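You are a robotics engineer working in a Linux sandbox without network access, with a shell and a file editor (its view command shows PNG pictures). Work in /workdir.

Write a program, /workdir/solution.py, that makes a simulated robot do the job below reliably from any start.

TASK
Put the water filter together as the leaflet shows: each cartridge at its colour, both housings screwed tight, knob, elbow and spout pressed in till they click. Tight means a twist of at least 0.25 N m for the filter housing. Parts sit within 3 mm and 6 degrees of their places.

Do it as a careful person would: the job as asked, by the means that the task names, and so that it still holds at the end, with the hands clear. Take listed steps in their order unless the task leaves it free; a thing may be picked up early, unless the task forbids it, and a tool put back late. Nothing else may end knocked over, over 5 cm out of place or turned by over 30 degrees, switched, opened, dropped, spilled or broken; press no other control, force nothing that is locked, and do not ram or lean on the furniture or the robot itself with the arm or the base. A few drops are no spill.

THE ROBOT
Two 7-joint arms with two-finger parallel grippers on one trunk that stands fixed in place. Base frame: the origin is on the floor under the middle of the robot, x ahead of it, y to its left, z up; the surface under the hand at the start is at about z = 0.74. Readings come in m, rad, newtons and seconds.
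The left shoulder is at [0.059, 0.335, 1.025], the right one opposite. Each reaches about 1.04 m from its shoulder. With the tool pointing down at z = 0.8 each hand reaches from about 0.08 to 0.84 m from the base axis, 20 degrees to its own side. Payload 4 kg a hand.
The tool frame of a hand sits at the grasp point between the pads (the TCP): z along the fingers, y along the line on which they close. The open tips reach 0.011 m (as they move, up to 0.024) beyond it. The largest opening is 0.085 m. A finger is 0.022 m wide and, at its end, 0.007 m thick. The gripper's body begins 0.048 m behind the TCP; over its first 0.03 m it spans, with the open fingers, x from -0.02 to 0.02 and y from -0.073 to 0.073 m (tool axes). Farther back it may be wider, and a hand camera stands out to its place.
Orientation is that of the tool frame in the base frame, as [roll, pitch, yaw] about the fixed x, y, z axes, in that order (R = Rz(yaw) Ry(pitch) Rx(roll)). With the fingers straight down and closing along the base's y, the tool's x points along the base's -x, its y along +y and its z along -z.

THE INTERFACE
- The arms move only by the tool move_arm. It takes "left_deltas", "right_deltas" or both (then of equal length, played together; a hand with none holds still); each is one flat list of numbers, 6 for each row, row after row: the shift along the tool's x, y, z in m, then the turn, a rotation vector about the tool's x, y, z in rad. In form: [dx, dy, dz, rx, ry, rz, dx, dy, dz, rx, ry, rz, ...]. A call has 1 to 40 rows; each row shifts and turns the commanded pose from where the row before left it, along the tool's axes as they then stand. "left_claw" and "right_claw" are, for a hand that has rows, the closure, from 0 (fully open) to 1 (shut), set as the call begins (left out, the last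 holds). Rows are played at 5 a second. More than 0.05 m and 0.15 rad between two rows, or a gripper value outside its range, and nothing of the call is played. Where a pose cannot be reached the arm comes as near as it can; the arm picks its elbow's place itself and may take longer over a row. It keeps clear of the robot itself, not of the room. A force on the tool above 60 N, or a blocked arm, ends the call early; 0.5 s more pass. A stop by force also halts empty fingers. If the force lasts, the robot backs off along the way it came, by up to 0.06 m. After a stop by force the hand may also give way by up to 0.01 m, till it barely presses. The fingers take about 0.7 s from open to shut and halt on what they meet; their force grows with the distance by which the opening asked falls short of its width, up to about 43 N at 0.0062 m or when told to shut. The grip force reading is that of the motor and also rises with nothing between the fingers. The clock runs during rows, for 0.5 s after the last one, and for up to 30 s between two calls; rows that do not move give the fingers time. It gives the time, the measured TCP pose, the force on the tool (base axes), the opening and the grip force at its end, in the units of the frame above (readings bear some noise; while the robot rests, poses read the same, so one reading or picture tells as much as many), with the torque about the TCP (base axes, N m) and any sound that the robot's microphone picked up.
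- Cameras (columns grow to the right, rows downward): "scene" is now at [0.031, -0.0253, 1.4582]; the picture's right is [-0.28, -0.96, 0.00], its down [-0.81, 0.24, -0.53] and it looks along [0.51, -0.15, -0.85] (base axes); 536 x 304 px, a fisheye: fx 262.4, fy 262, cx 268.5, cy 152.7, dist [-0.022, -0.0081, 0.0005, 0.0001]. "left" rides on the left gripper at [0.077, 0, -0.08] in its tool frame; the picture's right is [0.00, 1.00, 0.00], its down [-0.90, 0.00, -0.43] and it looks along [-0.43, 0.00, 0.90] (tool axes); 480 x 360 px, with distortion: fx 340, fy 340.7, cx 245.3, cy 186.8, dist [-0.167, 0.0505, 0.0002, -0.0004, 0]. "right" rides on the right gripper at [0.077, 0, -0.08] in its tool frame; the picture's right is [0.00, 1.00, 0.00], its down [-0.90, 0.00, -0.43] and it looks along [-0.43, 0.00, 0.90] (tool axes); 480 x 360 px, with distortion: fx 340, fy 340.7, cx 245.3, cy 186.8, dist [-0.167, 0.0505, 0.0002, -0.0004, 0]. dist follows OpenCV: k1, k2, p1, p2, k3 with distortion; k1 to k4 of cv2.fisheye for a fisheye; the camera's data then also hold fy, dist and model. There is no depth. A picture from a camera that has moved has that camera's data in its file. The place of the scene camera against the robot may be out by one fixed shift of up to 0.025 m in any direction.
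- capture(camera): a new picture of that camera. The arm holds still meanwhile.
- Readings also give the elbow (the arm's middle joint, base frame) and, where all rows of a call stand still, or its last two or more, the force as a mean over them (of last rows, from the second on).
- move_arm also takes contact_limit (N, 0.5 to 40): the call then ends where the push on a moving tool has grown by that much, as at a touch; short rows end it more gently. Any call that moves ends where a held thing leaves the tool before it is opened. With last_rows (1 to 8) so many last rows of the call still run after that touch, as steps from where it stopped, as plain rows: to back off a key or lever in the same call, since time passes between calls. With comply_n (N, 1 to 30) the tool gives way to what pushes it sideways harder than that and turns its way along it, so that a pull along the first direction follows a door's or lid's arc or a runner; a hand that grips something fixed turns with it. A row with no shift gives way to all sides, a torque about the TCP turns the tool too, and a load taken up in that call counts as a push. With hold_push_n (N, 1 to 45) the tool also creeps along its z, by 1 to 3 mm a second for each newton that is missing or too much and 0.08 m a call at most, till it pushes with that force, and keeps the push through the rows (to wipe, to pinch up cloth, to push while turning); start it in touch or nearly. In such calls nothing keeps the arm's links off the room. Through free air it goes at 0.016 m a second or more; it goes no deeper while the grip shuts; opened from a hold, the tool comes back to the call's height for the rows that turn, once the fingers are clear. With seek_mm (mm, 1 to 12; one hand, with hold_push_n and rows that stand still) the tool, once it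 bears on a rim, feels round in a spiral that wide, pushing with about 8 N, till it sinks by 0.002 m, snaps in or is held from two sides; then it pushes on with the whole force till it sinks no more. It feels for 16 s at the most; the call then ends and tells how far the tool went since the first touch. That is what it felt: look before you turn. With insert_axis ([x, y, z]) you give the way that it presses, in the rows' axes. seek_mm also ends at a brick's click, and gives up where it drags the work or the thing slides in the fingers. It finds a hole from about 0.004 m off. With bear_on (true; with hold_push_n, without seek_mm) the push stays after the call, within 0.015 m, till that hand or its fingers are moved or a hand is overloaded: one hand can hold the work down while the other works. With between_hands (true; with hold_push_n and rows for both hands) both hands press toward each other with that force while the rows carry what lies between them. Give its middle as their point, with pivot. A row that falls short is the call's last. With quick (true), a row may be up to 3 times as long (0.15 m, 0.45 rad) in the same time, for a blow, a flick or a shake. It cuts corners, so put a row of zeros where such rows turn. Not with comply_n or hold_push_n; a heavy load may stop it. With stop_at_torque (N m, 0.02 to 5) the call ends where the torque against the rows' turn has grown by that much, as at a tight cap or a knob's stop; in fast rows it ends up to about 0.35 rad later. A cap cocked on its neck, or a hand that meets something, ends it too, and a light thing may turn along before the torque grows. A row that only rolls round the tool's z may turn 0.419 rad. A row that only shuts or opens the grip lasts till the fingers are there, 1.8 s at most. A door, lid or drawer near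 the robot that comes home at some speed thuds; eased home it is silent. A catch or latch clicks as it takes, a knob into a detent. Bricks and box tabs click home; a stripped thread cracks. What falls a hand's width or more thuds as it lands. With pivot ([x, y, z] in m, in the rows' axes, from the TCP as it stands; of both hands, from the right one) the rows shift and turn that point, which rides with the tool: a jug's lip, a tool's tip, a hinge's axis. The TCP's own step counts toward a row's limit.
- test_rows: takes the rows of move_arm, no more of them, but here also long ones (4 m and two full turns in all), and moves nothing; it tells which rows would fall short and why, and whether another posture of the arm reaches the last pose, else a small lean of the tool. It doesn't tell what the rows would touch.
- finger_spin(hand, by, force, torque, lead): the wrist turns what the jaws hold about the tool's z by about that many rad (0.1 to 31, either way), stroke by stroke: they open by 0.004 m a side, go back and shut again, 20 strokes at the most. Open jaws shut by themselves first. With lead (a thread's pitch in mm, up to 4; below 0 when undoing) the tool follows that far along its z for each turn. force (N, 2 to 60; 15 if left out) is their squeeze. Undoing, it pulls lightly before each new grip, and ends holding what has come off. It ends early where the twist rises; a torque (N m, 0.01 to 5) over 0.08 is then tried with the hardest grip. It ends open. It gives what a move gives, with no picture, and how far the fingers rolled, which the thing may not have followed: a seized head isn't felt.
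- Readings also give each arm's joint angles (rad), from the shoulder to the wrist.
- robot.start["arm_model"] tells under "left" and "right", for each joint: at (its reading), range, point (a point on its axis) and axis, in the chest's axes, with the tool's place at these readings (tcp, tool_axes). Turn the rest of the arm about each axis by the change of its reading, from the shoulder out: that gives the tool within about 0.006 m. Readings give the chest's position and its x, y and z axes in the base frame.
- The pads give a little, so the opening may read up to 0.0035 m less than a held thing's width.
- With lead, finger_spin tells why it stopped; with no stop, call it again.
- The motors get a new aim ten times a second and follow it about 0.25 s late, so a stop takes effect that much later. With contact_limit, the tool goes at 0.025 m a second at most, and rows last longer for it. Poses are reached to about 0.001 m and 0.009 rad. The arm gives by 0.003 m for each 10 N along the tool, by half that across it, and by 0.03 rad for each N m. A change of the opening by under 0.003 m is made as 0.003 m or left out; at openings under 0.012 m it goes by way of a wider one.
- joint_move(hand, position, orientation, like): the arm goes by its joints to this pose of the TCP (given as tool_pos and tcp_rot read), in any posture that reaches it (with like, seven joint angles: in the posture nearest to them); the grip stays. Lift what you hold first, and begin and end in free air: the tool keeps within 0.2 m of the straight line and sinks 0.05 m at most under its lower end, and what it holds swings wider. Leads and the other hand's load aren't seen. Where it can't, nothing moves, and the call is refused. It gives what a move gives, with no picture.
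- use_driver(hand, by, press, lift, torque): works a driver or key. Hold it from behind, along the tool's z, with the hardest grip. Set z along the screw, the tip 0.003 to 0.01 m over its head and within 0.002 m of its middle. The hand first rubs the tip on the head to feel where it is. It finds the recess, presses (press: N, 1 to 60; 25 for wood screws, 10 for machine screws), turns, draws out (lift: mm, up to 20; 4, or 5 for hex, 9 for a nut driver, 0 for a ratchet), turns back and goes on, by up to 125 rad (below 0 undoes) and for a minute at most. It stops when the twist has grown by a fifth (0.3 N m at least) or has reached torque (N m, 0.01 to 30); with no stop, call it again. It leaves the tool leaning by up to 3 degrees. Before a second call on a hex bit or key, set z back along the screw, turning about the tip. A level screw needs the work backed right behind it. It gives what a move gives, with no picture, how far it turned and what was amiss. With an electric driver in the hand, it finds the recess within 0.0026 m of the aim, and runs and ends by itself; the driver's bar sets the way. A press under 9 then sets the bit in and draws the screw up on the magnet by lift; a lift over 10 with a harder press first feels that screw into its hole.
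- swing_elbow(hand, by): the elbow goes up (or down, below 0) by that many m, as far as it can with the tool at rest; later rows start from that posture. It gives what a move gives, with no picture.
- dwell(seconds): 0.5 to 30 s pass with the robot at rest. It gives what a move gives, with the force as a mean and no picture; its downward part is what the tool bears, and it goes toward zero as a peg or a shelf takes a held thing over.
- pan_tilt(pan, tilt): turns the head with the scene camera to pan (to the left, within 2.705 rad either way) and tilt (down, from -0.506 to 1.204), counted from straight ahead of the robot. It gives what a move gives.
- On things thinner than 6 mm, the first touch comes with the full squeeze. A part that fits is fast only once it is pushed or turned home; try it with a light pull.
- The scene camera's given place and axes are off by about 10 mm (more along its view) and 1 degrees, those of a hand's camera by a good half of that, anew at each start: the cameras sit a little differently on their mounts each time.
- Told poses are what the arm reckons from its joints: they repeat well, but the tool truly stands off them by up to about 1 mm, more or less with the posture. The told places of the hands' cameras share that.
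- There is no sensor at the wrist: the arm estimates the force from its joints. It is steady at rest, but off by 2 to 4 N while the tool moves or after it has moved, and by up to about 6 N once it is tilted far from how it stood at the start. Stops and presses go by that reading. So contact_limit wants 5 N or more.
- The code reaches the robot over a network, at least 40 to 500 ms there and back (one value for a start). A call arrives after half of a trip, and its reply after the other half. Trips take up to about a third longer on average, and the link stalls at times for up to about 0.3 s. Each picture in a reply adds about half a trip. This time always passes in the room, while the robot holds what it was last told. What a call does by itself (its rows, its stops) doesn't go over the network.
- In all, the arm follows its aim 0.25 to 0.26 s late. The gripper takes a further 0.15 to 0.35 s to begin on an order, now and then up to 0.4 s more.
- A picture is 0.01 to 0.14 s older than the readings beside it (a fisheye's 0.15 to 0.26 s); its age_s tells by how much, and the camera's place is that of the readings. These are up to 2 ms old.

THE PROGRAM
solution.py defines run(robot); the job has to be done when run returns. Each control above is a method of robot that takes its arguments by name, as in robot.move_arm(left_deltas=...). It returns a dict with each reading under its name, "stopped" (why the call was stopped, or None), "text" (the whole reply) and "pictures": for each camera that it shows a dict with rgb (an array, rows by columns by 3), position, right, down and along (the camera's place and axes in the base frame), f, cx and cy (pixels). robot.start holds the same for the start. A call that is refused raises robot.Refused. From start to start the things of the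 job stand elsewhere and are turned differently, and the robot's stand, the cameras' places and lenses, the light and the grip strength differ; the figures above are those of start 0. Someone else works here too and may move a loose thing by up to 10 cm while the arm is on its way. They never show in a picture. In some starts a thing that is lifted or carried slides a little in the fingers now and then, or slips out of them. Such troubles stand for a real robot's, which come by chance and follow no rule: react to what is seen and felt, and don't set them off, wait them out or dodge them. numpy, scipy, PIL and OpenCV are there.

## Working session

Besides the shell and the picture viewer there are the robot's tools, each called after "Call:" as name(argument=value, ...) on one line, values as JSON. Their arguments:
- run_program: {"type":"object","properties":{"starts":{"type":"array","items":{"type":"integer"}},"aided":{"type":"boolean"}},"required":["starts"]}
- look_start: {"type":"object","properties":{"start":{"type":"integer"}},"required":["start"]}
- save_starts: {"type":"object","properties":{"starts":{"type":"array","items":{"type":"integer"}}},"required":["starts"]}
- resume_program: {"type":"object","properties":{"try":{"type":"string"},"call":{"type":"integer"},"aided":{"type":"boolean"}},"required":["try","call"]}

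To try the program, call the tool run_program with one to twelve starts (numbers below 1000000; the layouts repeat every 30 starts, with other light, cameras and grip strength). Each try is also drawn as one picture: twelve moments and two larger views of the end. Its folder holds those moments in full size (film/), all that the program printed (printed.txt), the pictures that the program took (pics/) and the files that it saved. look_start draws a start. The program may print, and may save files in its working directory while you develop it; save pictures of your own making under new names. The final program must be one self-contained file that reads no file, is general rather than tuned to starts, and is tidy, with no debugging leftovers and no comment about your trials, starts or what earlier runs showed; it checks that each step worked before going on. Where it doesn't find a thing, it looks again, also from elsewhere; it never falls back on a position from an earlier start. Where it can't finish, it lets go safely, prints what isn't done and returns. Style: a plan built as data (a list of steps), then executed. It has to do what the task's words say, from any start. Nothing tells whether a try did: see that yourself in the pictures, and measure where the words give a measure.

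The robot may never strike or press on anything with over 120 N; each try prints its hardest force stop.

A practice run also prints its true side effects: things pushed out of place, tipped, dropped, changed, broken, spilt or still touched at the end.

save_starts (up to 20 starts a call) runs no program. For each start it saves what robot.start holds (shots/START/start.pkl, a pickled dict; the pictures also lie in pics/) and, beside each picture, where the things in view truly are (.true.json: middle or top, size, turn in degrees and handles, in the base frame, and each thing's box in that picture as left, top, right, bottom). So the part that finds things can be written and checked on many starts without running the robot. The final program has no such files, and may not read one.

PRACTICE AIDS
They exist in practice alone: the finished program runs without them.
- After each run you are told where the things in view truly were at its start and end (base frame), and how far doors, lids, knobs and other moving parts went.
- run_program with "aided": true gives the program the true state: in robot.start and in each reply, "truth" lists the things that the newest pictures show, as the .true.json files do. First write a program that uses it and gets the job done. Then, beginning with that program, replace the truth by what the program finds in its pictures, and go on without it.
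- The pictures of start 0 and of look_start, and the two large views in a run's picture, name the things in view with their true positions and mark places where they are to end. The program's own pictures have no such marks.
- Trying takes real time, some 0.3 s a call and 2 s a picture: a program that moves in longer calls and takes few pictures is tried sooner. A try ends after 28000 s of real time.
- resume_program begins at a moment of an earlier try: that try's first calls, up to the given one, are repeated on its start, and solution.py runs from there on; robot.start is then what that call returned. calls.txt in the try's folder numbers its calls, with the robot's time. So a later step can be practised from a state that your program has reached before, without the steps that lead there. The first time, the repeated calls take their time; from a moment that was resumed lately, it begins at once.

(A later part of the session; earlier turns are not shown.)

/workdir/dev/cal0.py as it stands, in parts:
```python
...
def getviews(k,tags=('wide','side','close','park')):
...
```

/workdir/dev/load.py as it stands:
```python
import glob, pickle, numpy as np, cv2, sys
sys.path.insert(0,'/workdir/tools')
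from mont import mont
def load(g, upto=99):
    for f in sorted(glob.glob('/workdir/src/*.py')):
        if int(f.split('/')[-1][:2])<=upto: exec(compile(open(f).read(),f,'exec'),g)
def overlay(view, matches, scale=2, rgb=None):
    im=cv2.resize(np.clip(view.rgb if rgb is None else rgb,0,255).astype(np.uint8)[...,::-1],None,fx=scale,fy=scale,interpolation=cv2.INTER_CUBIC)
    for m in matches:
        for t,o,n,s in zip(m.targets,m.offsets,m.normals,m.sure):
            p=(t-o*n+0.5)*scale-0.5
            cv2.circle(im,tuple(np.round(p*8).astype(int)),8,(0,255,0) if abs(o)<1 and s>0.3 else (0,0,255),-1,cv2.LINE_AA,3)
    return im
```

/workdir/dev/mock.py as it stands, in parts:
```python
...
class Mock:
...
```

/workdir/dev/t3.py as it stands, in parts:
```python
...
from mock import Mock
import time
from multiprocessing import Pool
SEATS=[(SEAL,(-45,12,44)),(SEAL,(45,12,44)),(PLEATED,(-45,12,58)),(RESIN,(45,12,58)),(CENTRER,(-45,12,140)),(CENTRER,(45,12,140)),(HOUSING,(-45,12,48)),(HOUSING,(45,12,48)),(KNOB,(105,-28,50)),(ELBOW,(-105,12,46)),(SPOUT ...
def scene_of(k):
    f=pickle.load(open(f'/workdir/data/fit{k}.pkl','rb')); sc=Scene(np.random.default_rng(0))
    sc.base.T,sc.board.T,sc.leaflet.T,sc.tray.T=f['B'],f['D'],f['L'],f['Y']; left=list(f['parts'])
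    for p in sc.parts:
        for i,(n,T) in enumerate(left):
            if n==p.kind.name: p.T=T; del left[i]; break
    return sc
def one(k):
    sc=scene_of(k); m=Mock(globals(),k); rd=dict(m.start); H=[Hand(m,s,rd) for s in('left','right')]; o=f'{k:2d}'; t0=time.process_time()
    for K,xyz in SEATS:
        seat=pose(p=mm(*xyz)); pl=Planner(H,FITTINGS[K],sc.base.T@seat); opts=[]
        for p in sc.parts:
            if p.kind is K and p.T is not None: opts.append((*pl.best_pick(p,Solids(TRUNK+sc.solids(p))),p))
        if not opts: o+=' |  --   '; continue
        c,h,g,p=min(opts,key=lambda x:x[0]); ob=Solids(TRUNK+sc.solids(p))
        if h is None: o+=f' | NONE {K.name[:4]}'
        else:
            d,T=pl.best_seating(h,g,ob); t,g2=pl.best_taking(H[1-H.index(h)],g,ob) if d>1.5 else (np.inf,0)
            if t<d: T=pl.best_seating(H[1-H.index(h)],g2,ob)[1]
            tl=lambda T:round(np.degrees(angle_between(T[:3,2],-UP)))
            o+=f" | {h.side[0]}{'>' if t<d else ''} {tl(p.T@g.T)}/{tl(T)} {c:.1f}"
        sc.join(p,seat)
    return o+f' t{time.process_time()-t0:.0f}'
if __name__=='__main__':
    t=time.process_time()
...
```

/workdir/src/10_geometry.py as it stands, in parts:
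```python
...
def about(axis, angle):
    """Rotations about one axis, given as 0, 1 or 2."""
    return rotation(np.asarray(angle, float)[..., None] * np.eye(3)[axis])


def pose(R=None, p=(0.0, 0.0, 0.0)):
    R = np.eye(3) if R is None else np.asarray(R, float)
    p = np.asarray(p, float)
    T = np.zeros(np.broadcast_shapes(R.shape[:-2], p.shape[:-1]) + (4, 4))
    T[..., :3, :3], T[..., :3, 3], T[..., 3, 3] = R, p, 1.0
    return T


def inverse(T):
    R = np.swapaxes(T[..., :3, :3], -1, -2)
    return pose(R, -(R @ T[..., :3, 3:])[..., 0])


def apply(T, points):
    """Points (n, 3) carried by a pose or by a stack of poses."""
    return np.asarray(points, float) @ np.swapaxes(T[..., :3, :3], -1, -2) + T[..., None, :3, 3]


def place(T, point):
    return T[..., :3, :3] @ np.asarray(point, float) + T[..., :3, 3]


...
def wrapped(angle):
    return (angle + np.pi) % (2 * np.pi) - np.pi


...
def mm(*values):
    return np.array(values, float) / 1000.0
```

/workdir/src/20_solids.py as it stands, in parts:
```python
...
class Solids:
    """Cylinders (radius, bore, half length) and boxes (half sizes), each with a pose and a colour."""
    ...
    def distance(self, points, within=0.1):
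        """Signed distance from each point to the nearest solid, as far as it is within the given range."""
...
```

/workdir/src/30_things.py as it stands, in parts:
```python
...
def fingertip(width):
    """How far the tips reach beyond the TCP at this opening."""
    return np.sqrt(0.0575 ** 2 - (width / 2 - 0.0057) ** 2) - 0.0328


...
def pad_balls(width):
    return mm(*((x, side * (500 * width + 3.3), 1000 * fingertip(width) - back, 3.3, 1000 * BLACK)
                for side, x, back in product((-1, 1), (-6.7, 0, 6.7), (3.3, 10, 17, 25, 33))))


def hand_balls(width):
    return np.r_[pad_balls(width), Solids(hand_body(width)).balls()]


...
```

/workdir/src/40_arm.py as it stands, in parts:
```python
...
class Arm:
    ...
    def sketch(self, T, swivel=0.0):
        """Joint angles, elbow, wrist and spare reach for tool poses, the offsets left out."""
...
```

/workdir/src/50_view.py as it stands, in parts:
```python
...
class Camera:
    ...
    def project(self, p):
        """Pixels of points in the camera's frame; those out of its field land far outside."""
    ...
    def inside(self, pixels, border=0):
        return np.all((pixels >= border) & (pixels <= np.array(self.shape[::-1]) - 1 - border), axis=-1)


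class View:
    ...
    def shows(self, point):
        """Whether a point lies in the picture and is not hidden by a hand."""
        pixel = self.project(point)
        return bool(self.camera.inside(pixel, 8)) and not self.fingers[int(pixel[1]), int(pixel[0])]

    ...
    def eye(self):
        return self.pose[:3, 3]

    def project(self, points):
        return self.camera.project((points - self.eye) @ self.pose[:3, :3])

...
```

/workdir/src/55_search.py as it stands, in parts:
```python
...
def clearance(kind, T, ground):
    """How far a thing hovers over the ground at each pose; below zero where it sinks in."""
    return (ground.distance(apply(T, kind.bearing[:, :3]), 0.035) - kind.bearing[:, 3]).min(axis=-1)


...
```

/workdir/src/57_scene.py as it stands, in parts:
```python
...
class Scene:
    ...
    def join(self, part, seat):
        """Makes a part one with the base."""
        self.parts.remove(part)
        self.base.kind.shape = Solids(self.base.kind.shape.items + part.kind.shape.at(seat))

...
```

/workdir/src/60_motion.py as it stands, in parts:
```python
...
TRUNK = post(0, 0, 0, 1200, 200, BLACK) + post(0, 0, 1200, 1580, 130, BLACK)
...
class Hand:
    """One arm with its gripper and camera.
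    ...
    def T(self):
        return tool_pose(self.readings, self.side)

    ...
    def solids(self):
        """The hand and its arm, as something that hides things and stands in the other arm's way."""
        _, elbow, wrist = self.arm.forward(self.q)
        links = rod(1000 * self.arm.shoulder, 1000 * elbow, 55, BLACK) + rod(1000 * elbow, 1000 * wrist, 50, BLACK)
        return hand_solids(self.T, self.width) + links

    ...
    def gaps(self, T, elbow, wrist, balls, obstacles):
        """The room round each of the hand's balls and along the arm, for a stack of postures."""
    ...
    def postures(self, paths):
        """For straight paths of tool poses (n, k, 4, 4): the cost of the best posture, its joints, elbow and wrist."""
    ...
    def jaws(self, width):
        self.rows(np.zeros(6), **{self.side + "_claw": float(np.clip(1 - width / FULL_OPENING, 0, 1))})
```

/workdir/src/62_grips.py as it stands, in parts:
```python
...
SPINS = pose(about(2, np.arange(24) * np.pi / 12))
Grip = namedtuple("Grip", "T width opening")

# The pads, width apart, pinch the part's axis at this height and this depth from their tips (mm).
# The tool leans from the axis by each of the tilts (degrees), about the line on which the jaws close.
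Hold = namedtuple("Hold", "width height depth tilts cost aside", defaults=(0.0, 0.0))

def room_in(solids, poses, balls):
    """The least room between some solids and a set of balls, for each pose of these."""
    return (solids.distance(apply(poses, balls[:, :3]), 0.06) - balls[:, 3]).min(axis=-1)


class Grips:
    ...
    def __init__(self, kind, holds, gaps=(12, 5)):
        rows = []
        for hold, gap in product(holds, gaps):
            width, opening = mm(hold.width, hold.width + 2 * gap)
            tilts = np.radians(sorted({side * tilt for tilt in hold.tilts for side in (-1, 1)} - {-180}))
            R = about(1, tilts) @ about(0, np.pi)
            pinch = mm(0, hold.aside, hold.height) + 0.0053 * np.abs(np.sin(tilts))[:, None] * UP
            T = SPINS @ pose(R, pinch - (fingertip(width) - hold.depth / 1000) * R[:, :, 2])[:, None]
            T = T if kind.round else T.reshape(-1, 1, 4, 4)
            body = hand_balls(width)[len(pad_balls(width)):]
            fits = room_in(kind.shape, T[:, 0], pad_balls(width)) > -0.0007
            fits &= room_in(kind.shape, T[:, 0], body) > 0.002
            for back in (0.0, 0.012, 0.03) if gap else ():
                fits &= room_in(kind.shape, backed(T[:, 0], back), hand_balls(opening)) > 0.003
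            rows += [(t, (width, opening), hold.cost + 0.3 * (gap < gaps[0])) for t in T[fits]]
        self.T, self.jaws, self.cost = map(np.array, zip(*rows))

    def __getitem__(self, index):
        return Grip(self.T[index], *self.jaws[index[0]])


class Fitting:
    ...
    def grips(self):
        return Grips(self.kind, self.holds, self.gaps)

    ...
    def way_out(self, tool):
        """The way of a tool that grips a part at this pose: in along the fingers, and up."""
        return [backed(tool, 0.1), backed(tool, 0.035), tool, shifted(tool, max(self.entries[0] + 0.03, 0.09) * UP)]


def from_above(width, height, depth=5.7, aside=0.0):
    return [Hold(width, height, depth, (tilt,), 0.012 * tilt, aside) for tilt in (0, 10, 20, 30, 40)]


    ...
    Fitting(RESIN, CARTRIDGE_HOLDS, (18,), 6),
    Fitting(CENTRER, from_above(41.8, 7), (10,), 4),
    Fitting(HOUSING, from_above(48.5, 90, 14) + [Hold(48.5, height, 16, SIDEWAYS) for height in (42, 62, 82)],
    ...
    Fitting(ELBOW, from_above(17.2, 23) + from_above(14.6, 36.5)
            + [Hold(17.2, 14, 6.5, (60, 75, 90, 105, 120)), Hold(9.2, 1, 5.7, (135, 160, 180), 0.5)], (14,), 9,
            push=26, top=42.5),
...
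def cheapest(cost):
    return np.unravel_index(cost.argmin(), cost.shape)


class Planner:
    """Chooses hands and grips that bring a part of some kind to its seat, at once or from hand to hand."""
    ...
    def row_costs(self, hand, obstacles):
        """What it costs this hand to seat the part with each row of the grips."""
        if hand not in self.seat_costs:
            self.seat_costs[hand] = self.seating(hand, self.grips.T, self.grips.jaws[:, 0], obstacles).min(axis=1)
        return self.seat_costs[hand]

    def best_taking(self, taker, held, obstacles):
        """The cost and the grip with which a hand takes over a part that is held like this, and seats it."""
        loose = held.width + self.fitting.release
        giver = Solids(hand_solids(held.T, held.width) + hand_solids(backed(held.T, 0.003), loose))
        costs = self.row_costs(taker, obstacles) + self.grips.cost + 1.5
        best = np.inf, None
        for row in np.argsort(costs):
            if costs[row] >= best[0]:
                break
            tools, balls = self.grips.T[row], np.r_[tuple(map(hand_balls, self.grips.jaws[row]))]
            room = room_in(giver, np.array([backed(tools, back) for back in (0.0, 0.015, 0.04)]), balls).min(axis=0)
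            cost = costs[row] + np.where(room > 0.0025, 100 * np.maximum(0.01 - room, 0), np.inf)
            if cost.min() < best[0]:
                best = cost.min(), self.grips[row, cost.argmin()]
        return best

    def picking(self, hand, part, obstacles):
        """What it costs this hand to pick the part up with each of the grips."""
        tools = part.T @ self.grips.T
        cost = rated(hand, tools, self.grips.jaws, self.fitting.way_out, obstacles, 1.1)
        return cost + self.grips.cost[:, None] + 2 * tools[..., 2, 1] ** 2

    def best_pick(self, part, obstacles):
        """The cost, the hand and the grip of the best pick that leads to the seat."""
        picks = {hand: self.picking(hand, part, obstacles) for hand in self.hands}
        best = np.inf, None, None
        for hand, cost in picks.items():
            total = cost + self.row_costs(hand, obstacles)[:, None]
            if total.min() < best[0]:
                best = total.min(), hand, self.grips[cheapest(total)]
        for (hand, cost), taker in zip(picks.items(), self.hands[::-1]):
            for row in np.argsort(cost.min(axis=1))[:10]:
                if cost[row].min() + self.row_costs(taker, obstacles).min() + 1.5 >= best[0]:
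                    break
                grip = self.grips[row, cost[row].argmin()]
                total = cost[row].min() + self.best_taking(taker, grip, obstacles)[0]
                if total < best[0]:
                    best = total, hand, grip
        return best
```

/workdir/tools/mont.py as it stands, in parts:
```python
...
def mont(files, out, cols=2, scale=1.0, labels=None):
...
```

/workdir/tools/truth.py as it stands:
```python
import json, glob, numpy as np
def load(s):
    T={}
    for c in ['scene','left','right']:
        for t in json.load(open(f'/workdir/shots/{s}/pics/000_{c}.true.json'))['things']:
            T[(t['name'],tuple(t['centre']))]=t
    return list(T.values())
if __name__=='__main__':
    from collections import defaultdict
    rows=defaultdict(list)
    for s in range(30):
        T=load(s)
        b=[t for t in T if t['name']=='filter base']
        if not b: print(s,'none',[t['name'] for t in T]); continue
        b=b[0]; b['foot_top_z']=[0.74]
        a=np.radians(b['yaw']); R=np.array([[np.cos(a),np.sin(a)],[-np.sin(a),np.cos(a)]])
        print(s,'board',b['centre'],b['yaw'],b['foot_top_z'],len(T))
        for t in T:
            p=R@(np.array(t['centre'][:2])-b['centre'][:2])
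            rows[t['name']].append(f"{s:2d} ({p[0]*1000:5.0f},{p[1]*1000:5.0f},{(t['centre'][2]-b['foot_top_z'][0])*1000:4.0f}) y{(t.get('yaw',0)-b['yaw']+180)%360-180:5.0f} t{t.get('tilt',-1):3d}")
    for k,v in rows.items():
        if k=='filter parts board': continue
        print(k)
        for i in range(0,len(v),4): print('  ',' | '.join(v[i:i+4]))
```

```bash
cd /workdir; python3 - <<'E'
def sub(f,a,b):
    s=open(f).read(); assert s.count(a)==1,(f,a,s.count(a)); open(f,'w').write(s.replace(a,b))
f='src/62_grips.py'
sub(f,'Hold(17.2, 14, 6.5,','Hold(17.2, 12.5, 5.5,')
sub(f,'''    def picking(self, hand, part, obstacles):
        """What it costs this hand to pick the part up with each of the grips."""
        tools = part.T @ self.grips.T
        cost''','''    def picking(self, hand, tools, obstacles):
        """What it costs this hand to pick the part up with each of the grips."""
        cost''')
sub(f,'''        picks = {hand: self.picking(hand, part, obstacles) for hand in self.hands}
''','''        x, y, z = part.T[2, :3]
        level = pose(about(2, wrapped(len(SPINS) * np.arctan2(y, x)) / len(SPINS) * (abs(z) < 0.9)))
        picks = {hand: self.picking(hand, part.T @ level @ self.grips.T, obstacles) for hand in self.hands}
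''')
sub(f,'hand, self.grips[cheapest(total)]','hand, self.grips.one(*cheapest(total), level)')
sub(f,'grip = self.grips[row, cost[row].argmin()]','grip = self.grips.one(row, cost[row].argmin(), level)')
sub(f,'self.grips[row, cost.argmin()]','self.grips.one(row, cost.argmin())')
sub(f,'''    def __getitem__(self, index):
        return Grip(self.T[index], *self.jaws[index[0]])''','''    def one(self, row, column, turn=np.eye(4)):
        return Grip(turn @ self.T[row, column], *self.jaws[row])''')
sub('dev/t3.py','c,h,g,p=min(opts,key=lambda x:x[0])','c,h,g,p=min(opts,key=lambda x:x[0]-6*np.sign(xyz[0])*place(inverse(sc.base.T),x[3].middle)[0])')
E
cd dev; export OMP_NUM_THREADS=1 OPENBLAS_NUM_THREADS=1; time python3 t3.py
```

```text
sealing ring (18, 24); pleated cartridge (66, 24); resin cartridge (66, 24); centring ring (18, 24); filter housing (54, 24); valve knob (40, 24); inlet elbow (852, 1); swan neck spout (474, 1); 1.561982789
 0 | l 0/0 0.8 | l 10/10 0.9 | l 11/10 0.2 | l 10/10 0.3 | l 10/10 0.9 | l 20/20 0.9 | r 22/75 1.8 | r 16/75 1.1 | l 21/10 0.6 | NONE inle | l 42/40 0.5 t16
 1 | r 0/0 0.8 | r 0/0 1.0 | r 0/0 0.1 | NONE resi | r 20/20 1.0 | r 10/10 0.8 | r 10/10 0.9 | l 25/75 1.3 | l 20/20 0.8 | NONE inle | r 30/30 0.4 t17
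 2 | r 0/0 0.8 | r 0/0 0.8 | r 0/0 0.1 | r 0/0 0.1 | r 0/0 0.7 | r 10/10 0.8 | r 22/75 1.4 | l 21/60 0.7 | l 10/10 0.6 | NONE inle | r 30/30 0.4 t16
 3 | r 0/0 0.9 | r 0/0 0.9 | r 0/0 0.2 | r 15/45 0.7 | r 0/0 0.7 | r 30/30 1.2 | r 10/10 0.9 | l 60/60 0.9 | l 10/10 0.5 | l> 12/0 2.7 | r 30/30 0.5 t18
 4 | r 0/0 0.8 | r 0/0 0.8 | r 0/0 0.1 | r 0/0 0.2 | r 10/10 0.8 | NONE cent | l> 1/10 2.7 | l 16/75 1.1 | l 20/20 0.8 | r 41/40 1.1 | r 30/30 0.4 t30
 5 | r 0/0 0.8 | r 0/0 0.9 | r 0/0 0.1 | r 0/0 0.2 | r 10/10 0.8 | r 20/20 1.0 | r 10/10 0.9 | l 23/60 0.7 | l 10/10 0.5 | NONE inle | r 30/30 0.4 t16
 6 | r 10/10 0.9 | r 10/10 1.1 | r 10/10 0.3 | r 20/20 0.5 | r 10/10 0.8 | r 20/20 1.1 | l 10/10 0.8 | l 31/60 0.8 | l 20/20 0.8 | NONE inle | l 30/30 0.6 t15
 7 | r 0/0 0.9 | r 10/10 0.9 | r 0/0 0.2 | r 10/10 0.2 | r 20/20 1.0 | l 20/20 0.9 | l> 1/10 2.4 |  --    | l 10/10 0.5 | NONE inle | l 30/30 0.5 t14
 8 | l 10/10 0.9 | r 10/10 0.9 | l 20/20 0.4 | r 45/45 0.5 | l 20/20 1.0 | NONE cent | r 16/75 0.9 | r 24/60 1.0 | r 0/0 0.4 | NONE inle | r 41/40 0.9 t21
 9 | r 0/0 0.8 | r 10/10 0.9 | r 0/0 0.1 | r 10/10 0.2 | r 8/10 0.7 | r 20/20 1.0 | r 17/75 0.8 | l 15/75 1.2 | l 10/10 0.5 | NONE inle | r 30/30 0.4 t22
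10 | r 0/0 0.8 | r 0/0 0.8 | r 0/0 0.1 | r 0/0 0.2 | r 10/10 0.9 | r 20/20 1.0 | r 10/10 0.9 | l 33/60 0.9 | l 0/0 0.6 | NONE inle | r 30/30 0.4 t17
11 | r 0/0 0.8 | r 10/10 0.9 | NONE plea | r 10/10 0.2 | r 10/10 0.7 | r 20/20 0.9 | r 20/20 1.0 | l 17/75 1.1 | l 10/10 0.6 | NONE inle | l 30/30 0.5 t16
12 | r 10/10 0.9 | r 10/10 0.9 | r 10/10 0.2 | r> 1/60 1.3 | r 10/10 0.7 | l 20/20 1.0 | r 32/60 1.1 | l 32/60 0.7 | l 0/0 0.5 | NONE inle | l 30/30 0.6 t18
13 | r 0/0 0.8 | r 0/0 0.9 | r 0/0 0.1 | r 0/0 0.2 | r 20/20 1.0 | r 10/10 0.8 | r 10/10 0.9 | l 16/75 1.1 | l 0/0 0.5 | NONE inle | r 31/30 0.5 t19
14 | r 0/0 0.8 | r 10/10 0.9 | r 0/0 0.1 | r 10/10 0.2 | r 10/10 0.7 | NONE cent | l 33/60 1.3 | l 31/60 0.7 | l 0/0 0.4 | l 10/10 1.0 | r 40/40 0.5 t21
15 | r 10/10 1.0 | r 10/10 0.9 | r 0/0 0.1 | r 10/10 0.2 | r 10/10 0.9 | r 30/30 1.2 | l 20/20 1.0 | l 33/60 0.8 | l 0/0 0.5 | NONE inle | l 30/30 0.5 t20
16 | r 10/10 1.0 | r 10/10 1.0 | r 10/10 0.2 | r 20/20 0.4 | l 10/10 0.9 | l 10/10 0.8 | l 10/10 0.8 | l 35/60 1.1 | l 10/10 0.6 | l> 13/40 4.0 | l 30/30 0.6 t22
17 | r 0/0 0.9 | r 10/10 0.9 | r 0/0 0.2 | r 10/10 0.3 | r 0/0 0.9 | l 20/20 1.0 | l 20/20 1.0 | l 23/60 0.7 | l 10/10 0.5 | l> 12/40 3.9 | l 30/30 0.5 t25
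18 | r 0/0 0.8 | r 10/10 0.9 | r 0/0 0.1 | r 10/10 0.2 | r 16/30 0.9 | r 20/20 0.9 | l 20/20 1.0 |  --    | l 0/0 0.5 | NONE inle | l 30/30 0.4 t14
19 | r 0/0 0.8 | r 10/10 0.9 | r 0/0 0.1 | r 10/10 0.2 | r 20/20 1.0 | r 30/30 1.2 | l 31/60 1.8 |  --    | l 10/10 0.5 | l> 15/10 3.7 | l 30/30 0.6 t15
20 | r 0/0 1.0 | r 0/0 1.0 | r 0/0 0.2 | r 0/0 0.2 | r 10/10 0.9 | NONE cent | r 10/10 0.9 | l 31/60 0.7 | l 10/10 0.6 | NONE inle | l 31/30 0.5 t16
21 | r 0/0 0.8 | r 10/10 0.9 | r 0/0 0.1 | r 10/10 0.2 | r 10/10 0.8 | r 10/10 0.8 | r 32/60 0.9 | l 15/75 0.9 | l 20/20 0.9 | l 17/10 1.1 | r 30/30 0.4 t18
22 | r 10/10 0.9 | r 10/10 0.9 | r 0/0 0.2 | r 11/45 0.5 | r 10/10 0.8 | r 20/20 1.1 | l 10/10 0.9 | l 17/75 1.1 | NONE valv |  --    | l 30/30 0.5 t18
23 | l 10/10 0.9 | r 10/10 0.9 | l 20/20 0.4 | l 13/60 0.6 | l 20/20 0.9 | r 10/10 0.9 | r 30/30 1.2 | r 36/60 1.2 | r 0/0 0.4 | r> 26/20 3.6 | r 41/40 0.9 t15
24 | r 0/0 0.9 | r 0/0 0.9 | r 0/0 0.2 | r 0/0 0.3 | r 10/10 0.8 | NONE cent | r 10/10 0.9 | l 28/60 0.7 | l 10/10 0.8 | NONE inle | r 30/30 0.5 t16
25 | r 0/0 0.8 | r 0/0 0.9 | r 1/0 0.1 | NONE resi | r 10/10 0.9 | r 20/20 0.9 | r 31/60 1.0 | l 33/60 1.0 | l 10/10 0.5 | NONE inle | r 30/30 0.4 t15
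26 | r 0/0 0.9 | r 10/10 0.9 | r 0/0 0.1 | r 10/10 0.2 | r 10/10 0.9 | r 20/20 0.9 | r 20/20 1.0 | l 21/75 1.6 | l 10/10 0.5 | l 11/10 0.9 | r 40/40 0.5 t16
27 | l 10/10 0.9 | r 10/10 0.9 | l 20/20 0.5 | l 3/60 0.7 | l 20/20 1.0 | l 15/30 1.0 | r 20/20 1.2 | r 16/75 1.0 | r 0/0 0.5 | NONE inle | r 41/40 0.9 t13
28 | l 0/0 0.8 | l 10/10 0.9 | l 10/10 0.2 | l 10/10 0.3 | l 10/10 0.7 | r 10/10 0.8 | r 60/60 1.0 | r 15/90 2.6 | r 0/0 0.5 | r> 22/0 2.8 | l 42/40 0.5 t26
29 | r 0/0 0.9 | r 10/10 0.9 | r 0/0 0.1 | r 10/10 0.2 | r 10/30 1.0 | l 10/10 0.8 | l> 2/10 2.3 | l 3/90 1.9 | l 10/10 0.6 | NONE inle | r 41/40 0.5 t22
real	4m41.268s
user	9m2.267s
sys	0m5.734s
```

```bash
cd /workdir; cat > dev/t4.py <<'E'
from t3 import *
def dbg(k,upto):
    sc=scene_of(k); m=Mock(globals(),k); rd=dict(m.start); H=[Hand(m,s,rd) for s in('left','right')]
    for K,xyz in SEATS[:upto]:
        ps=sorted([p for p in sc.parts if p.kind is K and p.T is not None],key=lambda p:place(inverse(sc.base.T),p.middle)[0])
        if ps: sc.join(ps[0],pose(p=mm(*xyz)))
    K,xyz=SEATS[upto]; pl=Planner(H,FITTINGS[K],sc.base.T@pose(p=mm(*xyz)))
    for p in sc.parts:
        if p.kind is not K or p.T is None: continue
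        ob=Solids(TRUNK+sc.solids(p)); print(k,K.name,np.round(p.T[:3,3],3),'z',np.round(p.T[:3,2],2),'x',np.round(p.T[:3,0],2),'clear %.4f'%clearance(K,p.T,ob),'seat',np.round(pl.seat[:3,3],3))
        def desc(G): return f"(z {np.round(G[:3,2],1)} y {np.round(G[:3,1],1)} pin {np.round(place(G,[0,0,.018])*1000)})"
        x,y,z=p.T[2,:3]; level=pose(about(2,wrapped(24*np.arctan2(y,x))/24*(abs(z)<.9)))
        for h in H:
            pk=pl.picking(h,p.T@level@pl.grips.T,ob); rc=pl.row_costs(h,ob); print(' ',h.side,'picks',np.isfinite(pk).sum(),'seats',np.isfinite(rc).sum(),round(rc.min(),2))
            for r in np.argsort(pk.min(1))[:3]:
                if np.isfinite(pk[r].min()): print('     pick',round(pk[r].min(),2),desc(pl.grips.T[r,pk[r].argmin()]),pl.best_taking(H[1-H.index(h)],pl.grips.one(r,pk[r].argmin(),level),ob)[0])
if __name__=='__main__':
  for a in sys.argv[1:]: dbg(*map(int,a.split(':')))
E
cd dev; export OMP_NUM_THREADS=1 OPENBLAS_NUM_THREADS=1; time python3 t4.py 0:9 8:9 2:9 5:9 6:9 9:9 10:9 11:9 4:5 8:5 14:5 20:5 24:5
```

```text
0 inlet elbow [ 0.565 -0.147  0.761] z [ 0.62 -0.78  0.01] x [0.76 0.61 0.22] clear 0.0008 seat [0.673 0.115 0.787]
  left picks 0 seats 124 0.07
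  right picks 0 seats 0 inf
8 inlet elbow [ 0.66  -0.226  0.761] z [-0.95 -0.32  0.01] x [ 0.32 -0.95  0.07] clear 0.0017 seat [0.723 0.066 0.787]
  left picks 0 seats 60 0.09
  right picks 4 seats 0 inf
     pick 0.6 (z [-0.  -1.  -0.3] y [ 1. -0.  0.] pin [ 0.  1. 18.]) inf
     pick 0.82 (z [-0.  -1.  -0.3] y [-1.  0.  0.] pin [ 0.  1. 18.]) inf
     pick 0.96 (z [-0.  -1.  -0.3] y [ 1. -0.  0.] pin [ 0.  1. 18.]) inf
2 inlet elbow [0.783 0.056 0.766] z [ 0.74  0.61 -0.28] x [-0.38  0.72  0.58] clear 0.0007 seat [ 0.628 -0.215  0.785]
  left picks 0 seats 0 inf
  right picks 0 seats 124 0.06
5 inlet elbow [0.731 0.102 0.761] z [-0.86  0.51  0.01] x [-0.49 -0.84  0.23] clear 0.0006 seat [ 0.626 -0.165  0.786]
  left picks 0 seats 0 inf
  right picks 0 seats 124 0.07
6 inlet elbow [0.73  0.28  0.761] z [-0.07 -0.99  0.08] x [ 0.96 -0.04  0.29] clear 0.0016 seat [ 0.627 -0.015  0.787]
  left picks 0 seats 48 0.15
  right picks 0 seats 124 0.06
9 inlet elbow [0.709 0.193 0.76 ] z [ 0.42  0.9  -0.07] x [-0.9   0.43  0.03] clear 0.0007 seat [ 0.627 -0.117  0.785]
  left picks 0 seats 4 0.49
  right picks 0 seats 124 0.07
10 inlet elbow [0.713 0.113 0.762] z [ 0.    1.   -0.02] x [-0.98  0.01  0.2 ] clear 0.0014 seat [ 0.626 -0.165  0.786]
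  left picks 0 seats 0 inf
  right picks 0 seats 124 0.07
11 inlet elbow [0.779 0.145 0.761] z [-0.99 -0.14  0.02] x [ 0.14 -0.97  0.2 ] clear 0.0014 seat [ 0.627 -0.116  0.787]
  left picks 0 seats 4 0.48
  right picks 0 seats 124 0.07
4 centring ring [ 0.537 -0.162  0.753] z [0. 0. 1.] x [-0.95  0.32  0.  ] clear 0.0006 seat [ 0.627 -0.016  0.881]
  left picks 154 seats 18 0.19
     pick 0.59 (z [-0.   0.2 -1. ] y [-1.  0.  0.] pin [-0.  0.  7.]) inf
     pick 0.62 (z [-0.1  0.2 -1. ] y [0.9 0.5 0. ] pin [-0.  0.  7.]) inf
     pick 0.68 (z [-0.  0. -1.] y [-1.  0.  0.] pin [-0.  0.  6.]) inf
  right picks 272 seats 18 0.18
     pick 0.52 (z [-0. -0. -1.] y [-0.9 -0.5  0. ] pin [-0. -0.  6.]) inf
     pick 0.58 (z [-0.1  0.2 -1. ] y [-0.9 -0.5  0. ] pin [-0.  0.  7.]) inf
     pick 0.6 (z [ 0.1 -0.1 -1. ] y [-0.7 -0.7  0. ] pin [ 0. -0.  7.]) inf
8 centring ring [ 0.486 -0.109  0.74 ] z [0. 0. 1.] x [ 0.95 -0.32  0.  ] clear -0.0005 seat [ 0.723 -0.084  0.881]
  left picks 48 seats 12 0.27
     pick 0.7 (z [ 0. -0. -1.] y [ 1.  -0.3  0. ] pin [ 0. -0.  6.]) inf
     pick 1.13 (z [ 0. -0. -1.] y [ 0.7 -0.7  0. ] pin [ 0. -0.  6.]) inf
  right picks 48 seats 16 0.19
     pick 0.69 (z [-0. -0. -1.] y [-0.9 -0.5  0. ] pin [-0. -0.  6.]) inf
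     pick 1.12 (z [-0. -0. -1.] y [-0.9 -0.5  0. ] pin [-0. -0.  6.]) inf
14 centring ring [0.799 0.051 0.752] z [0.59 0.   0.81] x [ 0.79 -0.21 -0.58] clear 0.0007 seat [0.627 0.036 0.88 ]
  left picks 0 seats 18 0.16
  right picks 0 seats 18 0.19
20 centring ring [ 0.545 -0.069  0.751] z [-0.  0.  1.] x [-0.36  0.93 -0.  ] clear 0.0004 seat [ 0.627 -0.065  0.879]
  left picks 136 seats 16 0.18
     pick 0.58 (z [ 0. -0. -1.] y [ 0.9 -0.5  0. ] pin [ 0. -0.  6.]) inf
     pick 0.63 (z [-0.1 -0.1 -1. ] y [ 0.7 -0.7  0. ] pin [-0. -0.  7.]) inf
     pick 0.65 (z [-0.   0.2 -1. ] y [1.  0.3 0. ] pin [-0.  0.  7.]) inf
  right picks 151 seats 18 0.22
     pick 0.64 (z [ 0. -0. -1.] y [ 0.5 -0.9  0. ] pin [ 0. -0.  6.]) inf
     pick 0.69 (z [-0.2 -0.1 -1. ] y [ 0.5 -0.9  0. ] pin [-0. -0.  7.]) inf
     pick 0.69 (z [ 0.2  0.1 -1. ] y [ 0.5 -0.9  0. ] pin [0. 0. 7.]) inf
24 centring ring [ 0.526 -0.342  0.752] z [-0. -0.  1.] x [0.5  0.87 0.  ] clear 0.0002 seat [ 0.627 -0.015  0.88 ]
  left picks 34 seats 18 0.16
     pick 0.86 (z [-0.4 -0.2 -0.9] y [-0.5  0.9  0. ] pin [-0. -0.  9.]) inf
     pick 0.99 (z [-0.4 -0.3 -0.9] y [ 0.5 -0.9  0. ] pin [-0. -0.  9.]) inf
     pick 1.06 (z [-0.2 -0.3 -0.9] y [-0.9  0.5  0. ] pin [-0. -0.  8.]) inf
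  right picks 78 seats 18 0.21
     pick 0.57 (z [ 0. -0. -1.] y [ 0.5 -0.9  0. ] pin [ 0. -0.  6.]) inf
     pick 0.57 (z [-0.2 -0.1 -1. ] y [-0.5  0.9  0. ] pin [-0. -0.  7.]) inf
     pick 0.63 (z [-0.2 -0.1 -1. ] y [ 0.5 -0.9  0. ] pin [-0. -0.  7.]) inf
real	0m31.367s
user	0m30.442s
sys	0m0.258s
```

```bash
cd /workdir/dev; export OMP_NUM_THREADS=1 OPENBLAS_NUM_THREADS=1; python3 - <<'E'
from t3 import *
g=FITTINGS[ELBOW].grips; T=g.T[:,0]
m=np.abs(T[:,1,2])>0.9
for t,j in zip(T[m],g.jaws[m]):
    if t[1,2]>0 and t[2,0]>0: print(np.round(t[:3,2],2),np.round(t[:3,1],2),np.round(t[:3,3]*1000),j)
w=.0172; R=about(2,np.pi/2)@about(1,-np.pi/2)@about(0,np.pi); G=pose(R,mm(0,0,17.8)-(fingertip(w)-.0055)*R[:,2]); print(np.round(G,3))
for b in (pad_balls(w),hand_balls(w)[30:],hand_balls(w+.024),hand_balls(w+.01)):
    d=ELBOW.shape.distance(apply(G,b[:,:3]),.06)-b[:,3]; print(d.min(),b[d.argmin()])
E
```

```text
[0.25 0.93 0.26] [ 0.97 -0.26 -0.  ] [ -5. -18.  13.] [0.0172 0.0412]
[0.   0.97 0.26] [ 1. -0. -0.] [ -0. -18.  13.] [0.0172 0.0412]
[-0.25  0.93  0.26] [ 0.97  0.26 -0.  ] [  5. -18.  13.] [0.0172 0.0412]
[ 0.26  0.97 -0.  ] [ 0.97 -0.26  0.  ] [ -5. -18.  18.] [0.0172 0.0412]
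[ 0.  1. -0.] [ 1. -0.  0.] [ -0. -19.  18.] [0.0172 0.0412]
[-0.26  0.97 -0.  ] [0.97 0.26 0.  ] [  5. -18.  18.] [0.0172 0.0412]
[ 0.    0.97 -0.26] [ 1. -0.  0.] [ -0. -18.  23.] [0.0172 0.0412]
[-0.25  0.93 -0.26] [0.97 0.26 0.  ] [  5. -18.  23.] [0.0172 0.0412]
[0.25 0.93 0.26] [ 0.97 -0.26 -0.  ] [ -5. -18.  13.] [0.0172 0.0272]
[0.   0.97 0.26] [ 1. -0. -0.] [ -0. -18.  13.] [0.0172 0.0272]
[-0.25  0.93  0.26] [ 0.97  0.26 -0.  ] [  5. -18.  13.] [0.0172 0.0272]
[ 0.26  0.97 -0.  ] [ 0.97 -0.26  0.  ] [ -5. -18.  18.] [0.0172 0.0272]
[ 0.  1. -0.] [ 1. -0.  0.] [ -0. -19.  18.] [0.0172 0.0272]
[-0.26  0.97 -0.  ] [0.97 0.26 0.  ] [  5. -18.  18.] [0.0172 0.0272]
[ 0.    0.97 -0.26] [ 1. -0.  0.] [ -0. -18.  23.] [0.0172 0.0272]
[-0.25  0.93 -0.26] [0.97 0.26 0.  ] [  5. -18.  23.] [0.0172 0.0272]
[[ 0.     1.     0.    -0.   ]
 [ 0.    -0.     1.    -0.019]
 [ 1.     0.    -0.     0.018]
 [ 0.     0.     0.     1.   ]]
0.0002016529727727175 [ 0.0000000e+00 -1.1900000e-02  2.1326823e-02  3.3000000e-03
  1.0000000e+01]
0.003887423202395438 [-2.5000000e-03 -1.6600000e-02  1.3626823e-02  5.0000000e-03
  1.0000000e+01]
0.004303885140269995 [ 6.70000000e-03 -2.39000000e-02  1.94359343e-02  3.30000000e-03
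  1.00000000e+01]
0.0044207754366099835 [ 6.70000000e-03 -1.69000000e-02  2.08547189e-02  3.30000000e-03
  1.00000000e+01]
```

```bash
cd /workdir/dev; export OMP_NUM_THREADS=1 OPENBLAS_NUM_THREADS=1; python3 - <<'E'
from t3 import *
k=10
sc=scene_of(k); m=Mock(globals(),k); rd=dict(m.start); H=[Hand(m,s,rd) for s in('left','right')]
for K,xyz in SEATS[:9]:
    ps=[p for p in sc.parts if p.kind is K and p.T is not None]
    if ps: sc.join(ps[0],pose(p=mm(*xyz)))
p=[p for p in sc.parts if p.kind is ELBOW][0]; F=FITTINGS[ELBOW]; g=F.grips; ob=Solids(TRUNK+sc.solids(p))
x,y,z=p.T[2,:3]; level=pose(about(2,wrapped(24*np.arctan2(y,x))/24*(abs(z)<.9)))
T=(p.T@level@g.T)[:,0]
for i in np.argsort(T[:,2,2])[:8]:
    way=F.way_out(T[i:i+1]); b=np.r_[pad_balls(g.jaws[i,0]),hand_balls(g.jaws[i,1])]
    c,q,e,w=H[0].postures(np.stack(way,1)); gp=H[0].gaps(np.stack(way,1),e,w,b,ob)[0]
    print(np.round(T[i,:3,2],2),np.round(T[i,:3,1],2),c,np.round(gp.min(1),4),gp.argmin(1),np.round(H[0].arm.sketch(np.stack(way,1),.45)[3],3))
E
```

```text
[-0.   -0.02 -1.  ] [ 1. -0.  0.] [0.29978203] [ 0.0026 -0.0092 -0.009   0.0022] [ 69  70 146  69] [[0.035 0.048 0.052 0.037]]
[-0.   -0.02 -1.  ] [ 1. -0.  0.] [0.29978203] [ 0.0093 -0.0108 -0.0092  0.0092] [69 72 72 69] [[0.035 0.048 0.052 0.037]]
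[-0.   -0.02 -1.  ] [-1.  0.  0.] [0.17392939] [ 0.0026 -0.0092 -0.009   0.0022] [ 98 104 148  98] [[0.035 0.048 0.052 0.037]]
[-0.   -0.02 -1.  ] [-1.  0.  0.] [0.17392939] [ 0.0093 -0.0108 -0.0092  0.0092] [ 98 106 106  98] [[0.035 0.048 0.052 0.037]]
[ 0.    0.24 -0.97] [ 1. -0.  0.] [inf] [ 0.022   0.0056 -0.0047  0.0092] [40 71 71 69] [[0.    0.017 0.024 0.011]]
[ 0.    0.24 -0.97] [ 1. -0.  0.] [inf] [ 0.0174  0.0034 -0.0053  0.0023] [40 86 70 69] [[0.    0.017 0.024 0.011]]
[ 0.    0.24 -0.97] [-1.  0.  0.] [inf] [ 0.022   0.0056 -0.0047  0.0092] [ 45 105 105  98] [[0.    0.017 0.024 0.011]]
[ 0.    0.24 -0.97] [-1.  0.  0.] [inf] [ 0.0174  0.0034 -0.0053  0.0023] [ 45 112 104  98] [[0.    0.017 0.024 0.011]]
```

```bash
cd /workdir; python3 - <<'E'
def sub(f,a,b):
    s=open(f).read(); assert s.count(a)==1,(f,a,s.count(a)); open(f,'w').write(s.replace(a,b))
f='src/62_grips.py'
sub(f,'''"width height depth tilts cost aside", defaults=(0.0, 0.0))''','''"width height depth tilts cost aside axes", defaults=(0.0, 0.0, np.eye(4)))''')
sub(f,"# The pads, width apart, pinch the part's axis at","# The pads, width apart, pinch the z of the part's axes (or of the given ones) at")
sub(f,'T = SPINS @ pose(R, pinch','T = hold.axes @ SPINS @ pose(R, pinch')
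sub(f,'''            fits = room_in(kind.shape, T[:, 0], pad_balls(width)) > -0.0007
            fits &= room_in(kind.shape, T[:, 0], body) > 0.002
''','''            fits = room_in(kind.shape, T[:, 0], body) > 0.002
            for pad in np.split(pad_balls(width), 2) if gap else ():
                fits &= np.abs(room_in(kind.shape, T[:, 0], pad) - 0.0004) < 0.0012
''')
sub(f,'''def from_above(width, height, depth=5.7, aside=0.0):
    return [Hold(width, height, depth, (tilt,), 0.012 * tilt, aside) for tilt in (0, 10, 20, 30, 40)]''','''def from_above(width, height, depth=5.7, aside=0.0, steepest=40):
    return [Hold(width, height, depth, (tilt,), 0.012 * tilt, aside) for tilt in range(0, steepest + 1, 10)]''')
sub(f,'from_above(41.8, 7)','from_above(41.8, 7, steepest=60)')
sub(f,'''Hold(9.2, 1, 5.7, (135, 160, 180), 0.5)], (14,), 9,''','''Hold(9.2, 1, 5.7, (135, 160, 180), 0.5),
               Hold(9.4, 18, 3.5, (60, 75, 90), 0.6, axes=pose(about(1, -np.pi / 2), mm(0, 0, 36.8))),
               Hold(42.5, -5, 6, (60, 75, 90, 105, 120), 0.3, axes=pose(about(1, -np.pi / 2), mm(0, 0, 21.25)))], (14,), 9,''')
sub(f,'self.fitting.way_out, obstacles, 1.1)','self.fitting.way_out, obstacles, 1.1, 0.0)')
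sub('dev/t3.py',"""    for K,xyz in SEATS:
""","""    for K,xyz in SEATS:
        if os.environ.get('ONLY') and K.name.split()[0] not in os.environ['ONLY']:
            ps=[p for p in sc.parts if p.kind is K and p.T is not None]
            if ps: sc.join(ps[0],pose(p=mm(*xyz)))
            continue
""")
sub('dev/t3.py','import time','import time, os')
sub('dev/t3.py',"{c:.1f}\"","{c:.1f} w{g.width*1000:.0f}\"")
E
cd dev; export OMP_NUM_THREADS=1 OPENBLAS_NUM_THREADS=1; time ONLY="inlet centring" python3 t3.py
```

```text
sealing ring (6, 24); pleated cartridge (66, 24); resin cartridge (66, 24); centring ring (26, 24); filter housing (54, 24); valve knob (40, 24); inlet elbow (1264, 1); swan neck spout (474, 1); 1.6721568280000003
 0 | l 10/10 0.9 w42 | l 20/20 0.9 w42 | r> 1/15 3.9 w42 t19
 1 | r 20/20 1.0 w42 | r 10/10 0.8 w42 | NONE inle t4
 2 | r 0/0 0.7 w42 | r 10/10 0.8 w42 | l> 20/15 3.2 w17 t5
 3 | r 0/0 0.7 w42 | r 30/30 1.2 w42 | l> 12/0 2.7 w17 t5
 4 | r 10/10 0.7 w42 | NONE cent | r 41/40 1.1 w15 t4
 5 | r 10/10 0.7 w42 | r 20/20 0.9 w42 | l> 0/10 3.5 w17 t8
 6 | r 10/10 0.7 w42 | r 20/20 1.0 w42 | l> 4/15 3.7 w42 t10
 7 | r 20/20 0.9 w42 | l 20/20 0.9 w42 | NONE inle t4
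 8 | l 20/20 0.9 w42 | r 10/10 0.9 w42 | r> 15/21 3.2 w17 t7
 9 | r 8/10 0.7 w42 | r 20/20 0.9 w42 | l> 4/15 3.8 w42 t11
10 | r 10/10 0.8 w42 | r 10/10 0.9 w42 | NONE inle t5
11 | r 10/10 0.7 w42 | r 20/20 0.8 w42 | l> 15/15 4.2 w42 t17
12 | r 10/10 0.7 w42 | l 20/20 1.0 w42 | NONE inle t7
13 | r 20/20 0.9 w42 | r 10/10 0.7 w42 | NONE inle t4
14 | r 10/10 0.7 w42 | l 26/60 1.7 w42 | l 16/15 1.0 w9 t4
15 | r 10/10 0.8 w42 | r 30/30 1.1 w42 | l> 25/33 3.8 w17 t11
16 | l 10/10 0.8 w42 | l 10/10 0.7 w42 | l> 13/33 3.4 w17 t19
17 | r 10/10 0.7 w42 | r 20/20 0.9 w42 | l> 12/33 3.3 w17 t14
18 | r 16/30 0.9 w42 | r 20/20 0.9 w42 | NONE inle t3
19 | r 20/20 0.9 w42 | r 30/30 1.1 w42 | l> 15/10 3.4 w17 t5
20 | r 0/0 0.9 w42 | NONE cent | NONE inle t3
21 | r 10/10 0.8 w42 | r 10/10 0.7 w42 | l 17/10 1.0 w15 t4
22 | r 10/10 0.7 w42 | r 20/20 1.0 w42 |  --    t2
23 | l 20/20 0.9 w42 | r 10/10 0.9 w42 | r> 16/20 3.0 w17 t11
24 | r 10/10 0.8 w42 | NONE cent | NONE inle t4
25 | r 0/0 0.8 w42 | r 20/20 0.9 w42 | l> 20/0 3.4 w9 t5
26 | r 10/10 0.8 w42 | r 20/20 0.9 w42 | l 11/10 0.9 w15 t4
27 | l 20/20 0.9 w42 | l 15/30 1.0 w42 | l 61/30 1.6 w9 t3
28 | l 10/10 0.6 w42 | r 10/10 0.7 w42 | r> 22/0 2.7 w17 t14
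29 | r 10/30 0.9 w42 | l 10/10 0.8 w42 | l> 3/15 4.0 w42 t10
real	1m57.057s
user	3m45.283s
sys	0m1.422s
```

```bash
cd /workdir; python3 - <<'E'
def sub(f,a,b):
    s=open(f).read(); assert s.count(a)==1,(f,a,s.count(a)); open(f,'w').write(s.replace(a,b))
f='src/62_grips.py'
sub(f,'- 0.0004) < 0.0012','- 0.0007) < 0.0018')
sub('dev/t4.py',"""        if ps: sc.join(ps[0],pose(p=mm(*xyz)))""","""        if ps and K is not SEATS[upto][0]: sc.join(ps[0],pose(p=mm(*xyz)))""")
sub('dev/t4.py',"[:3]:","[:2]:")
E
cd dev; export OMP_NUM_THREADS=1 OPENBLAS_NUM_THREADS=1; time python3 t4.py 1:9 7:9 10:9 12:9 13:9 18:9 20:9 24:9; python3 t4.py 4:5 20:5 24:5 | grep -v ' pick '; python3 ../tools/truth.py 2>/dev/null | head -5
```

```text
1 inlet elbow [0.805 0.114 0.76 ] z [-0.06  1.   -0.02] x [-0.6  -0.02  0.8 ] clear -0.0017 seat [ 0.626 -0.165  0.787]
  left picks 0 seats 8 0.21
  right picks 0 seats 188 0.06
7 inlet elbow [0.775 0.243 0.761] z [ 0.14 -0.99  0.04] x [0.98 0.14 0.16] clear 0.0016 seat [ 0.627 -0.064  0.787]
  left picks 0 seats 58 0.13
  right picks 0 seats 186 0.07
10 inlet elbow [0.713 0.113 0.762] z [ 0.    1.   -0.02] x [-0.98  0.01  0.2 ] clear 0.0014 seat [ 0.626 -0.165  0.786]
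  left picks 0 seats 12 0.2
  right picks 0 seats 188 0.07
12 inlet elbow [0.827 0.313 0.742] z [-0.63 -0.65  0.42] x [ 0.73 -0.68  0.04] clear 0.0015 seat [ 0.627 -0.016  0.785]
  left picks 2 seats 80 0.12
     pick 2.13 (z [ 0.  -0.9 -0.5] y [ 0.  -0.5  0.9] pin [-23.   3.  38.]) inf
     pick 2.26 (z [ 0.  -0.9 -0.5] y [-0.   0.5 -0.9] pin [-23.   3.  38.]) inf
  right picks 0 seats 186 0.08
13 inlet elbow [0.804 0.109 0.75 ] z [ 0.8   0.6  -0.05] x [-0.58  0.79  0.18] clear -0.0000 seat [ 0.626 -0.164  0.786]
  left picks 0 seats 12 0.2
  right picks 0 seats 188 0.06
18 inlet elbow [0.832 0.219 0.747] z [-0.37 -0.93  0.02] x [ 0.81 -0.33 -0.49] clear -0.0001 seat [ 0.628 -0.114  0.786]
  left picks 0 seats 8 0.13
  right picks 0 seats 164 0.07
20 inlet elbow [0.749 0.119 0.76 ] z [-0.74 -0.67  0.03] x [ 0.66 -0.72  0.24] clear 0.0010 seat [ 0.627 -0.215  0.785]
  left picks 0 seats 6 0.33
  right picks 0 seats 180 0.1
24 inlet elbow [0.701 0.089 0.762] z [ 0.5   0.86 -0.1 ] x [-0.85  0.51  0.1 ] clear 0.0001 seat [ 0.626 -0.165  0.786]
  left picks 0 seats 8 0.2
  right picks 0 seats 188 0.09
4 centring ring [ 0.537 -0.162  0.753] z [0. 0. 1.] x [-0.95  0.32  0.  ] clear 0.0006 seat [ 0.627 -0.016  0.881]
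  left picks 171 seats 26 0.19
  right picks 299 seats 26 0.18
4 centring ring [ 0.502 -0.336  0.747] z [-0.37 -0.01  0.93] x [-0.76 -0.57 -0.31] clear -0.0005 seat [ 0.627 -0.016  0.881]
  left picks 0 seats 26 0.19
  right picks 0 seats 26 0.18
20 centring ring [ 0.66  -0.411  0.75 ] z [-0.   -0.56  0.83] x [-0.97  0.21  0.14] clear -0.0172 seat [ 0.627 -0.065  0.879]
  left picks 0 seats 24 0.18
  right picks 0 seats 26 0.22
20 centring ring [ 0.545 -0.069  0.751] z [-0.  0.  1.] x [-0.36  0.93 -0.  ] clear 0.0004 seat [ 0.627 -0.065  0.879]
  left picks 144 seats 24 0.18
  right picks 161 seats 26 0.22
24 centring ring [ 0.633 -0.345  0.752] z [ 0. -0.  1.] x [ 0.97 -0.24 -0.  ] clear -0.0164 seat [ 0.627 -0.015  0.88 ]
  left picks 0 seats 26 0.16
  right picks 0 seats 26 0.21
24 centring ring [ 0.526 -0.342  0.752] z [-0. -0.  1.] x [0.5  0.87 0.  ] clear 0.0002 seat [ 0.627 -0.015  0.88 ]
  left picks 41 seats 26 0.16
  right picks 90 seats 26 0.21
0 board [0.661, 0.01, 0.784] -90.0 [0.74] 13
1 board [0.639, -0.06, 0.784] 90.0 [0.74] 15
2 board [0.639, -0.11, 0.784] 90.0 [0.74] 16
3 board [0.639, -0.06, 0.784] 90.0 [0.74] 16
4 board [0.639, -0.06, 0.784] 90.0 [0.74] 15
real	0m12.712s
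user	0m12.503s
sys	0m0.171s
```

```bash
cd /workdir/dev; cat ov.py; export OMP_NUM_THREADS=1 OPENBLAS_NUM_THREADS=1; cat > ov2.py <<'E'
from cal0 import *
ims=[]; labs=[]
name=sys.argv[1]; half=int(sys.argv[2])
for k in map(int,sys.argv[3:]):
    d,cams,V,tr=getviews(k); f=pickle.load(open(f'/workdir/data/fit{k}.pkl','rb'))
    for h in cams: cams[h].correction=f['cor'][h]
    for t in [t for t in tr if name in t['name']]:
        c=np.array(t['centre']); vs=sorted((v for v in V if v.shows(c) and v.camera.inside(v.project(c),25)),key=lambda v:np.linalg.norm(v.eye-c))[:2]
        for v in vs:
            p=v.project(c); im=cv2.getRectSubPix(np.clip(v.rgb,0,255).astype(np.uint8)[...,::-1].copy(),(2*half,2*half),tuple(map(float,p)))
            ims.append(cv2.resize(im,(330,330),interpolation=cv2.INTER_CUBIC)); labs.append(f'{k} {v.side} {v.tag}')
mont(ims,'/workdir/v/a.png',4,1,labs)
E
python3 ov2.py elbow 70 1 7 10 12 13 18 20 24
```

```text
from cal0 import *
def kinds(): return {K.name:K for K in (RESIN,HOUSING,SEAL,KNOB,ELBOW,PLEATED,SPOUT,CENTRER)}
def crops(k,name,n=4,half=.075,which=0):
    d,cams,V,tr=getviews(k,('wide','side','close')); f=pickle.load(open(f'/workdir/data/fit{k}.pkl','rb'))
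    for h in cams: cams[h].correction=f['cor'][h]
    c=np.array([t for t in tr if name in t['name']][which]['centre']); out=[]
    vs=sorted([v for v in V if v.camera.inside(v.project(c),20) and not v.fingers[tuple(v.project(c).astype(int)[::-1])]],key=lambda v:np.linalg.norm(v.eye-c))[:n]
    for v in vs:
        p=v.project(c); r=half*340/np.linalg.norm(v.eye-c); s=150/r; M=np.array([[s,0,150-s*p[0]],[0,s,150-s*p[1]]])
        im=cv2.warpAffine(np.clip(v.rgb*1.15,0,255).astype(np.uint8)[...,::-1],M,(300,300),flags=cv2.INTER_CUBIC)
        for nm,P in f['parts']:
            m=Match(v,kinds()[nm].shape,P,[],2)
            for t,o,nn,su in zip(m.targets,m.offsets,m.normals,m.sure):
                q=M@np.r_[t-o*nn,1]; cv2.circle(im,tuple(np.round(q*8).astype(int)),8,(0,255,0) if abs(o)<1.2 and su>.3 else (0,0,255),-1,cv2.LINE_AA,3)
        out.append(im)
    return out+[np.zeros((300,300,3),np.uint8)]*(n-len(out))
if __name__=='__main__':
    ims=[];lab=[]
    for a in sys.argv[1:]:
        k,nm,*r=a.split(':'); ims+=crops(int(k),nm,3,float(r[0]) if r else .075,int(r[1]) if len(r)>1 else 0); lab+=[a]*3
    mont(ims,'/workdir/v/a.png',6,1,lab)
```

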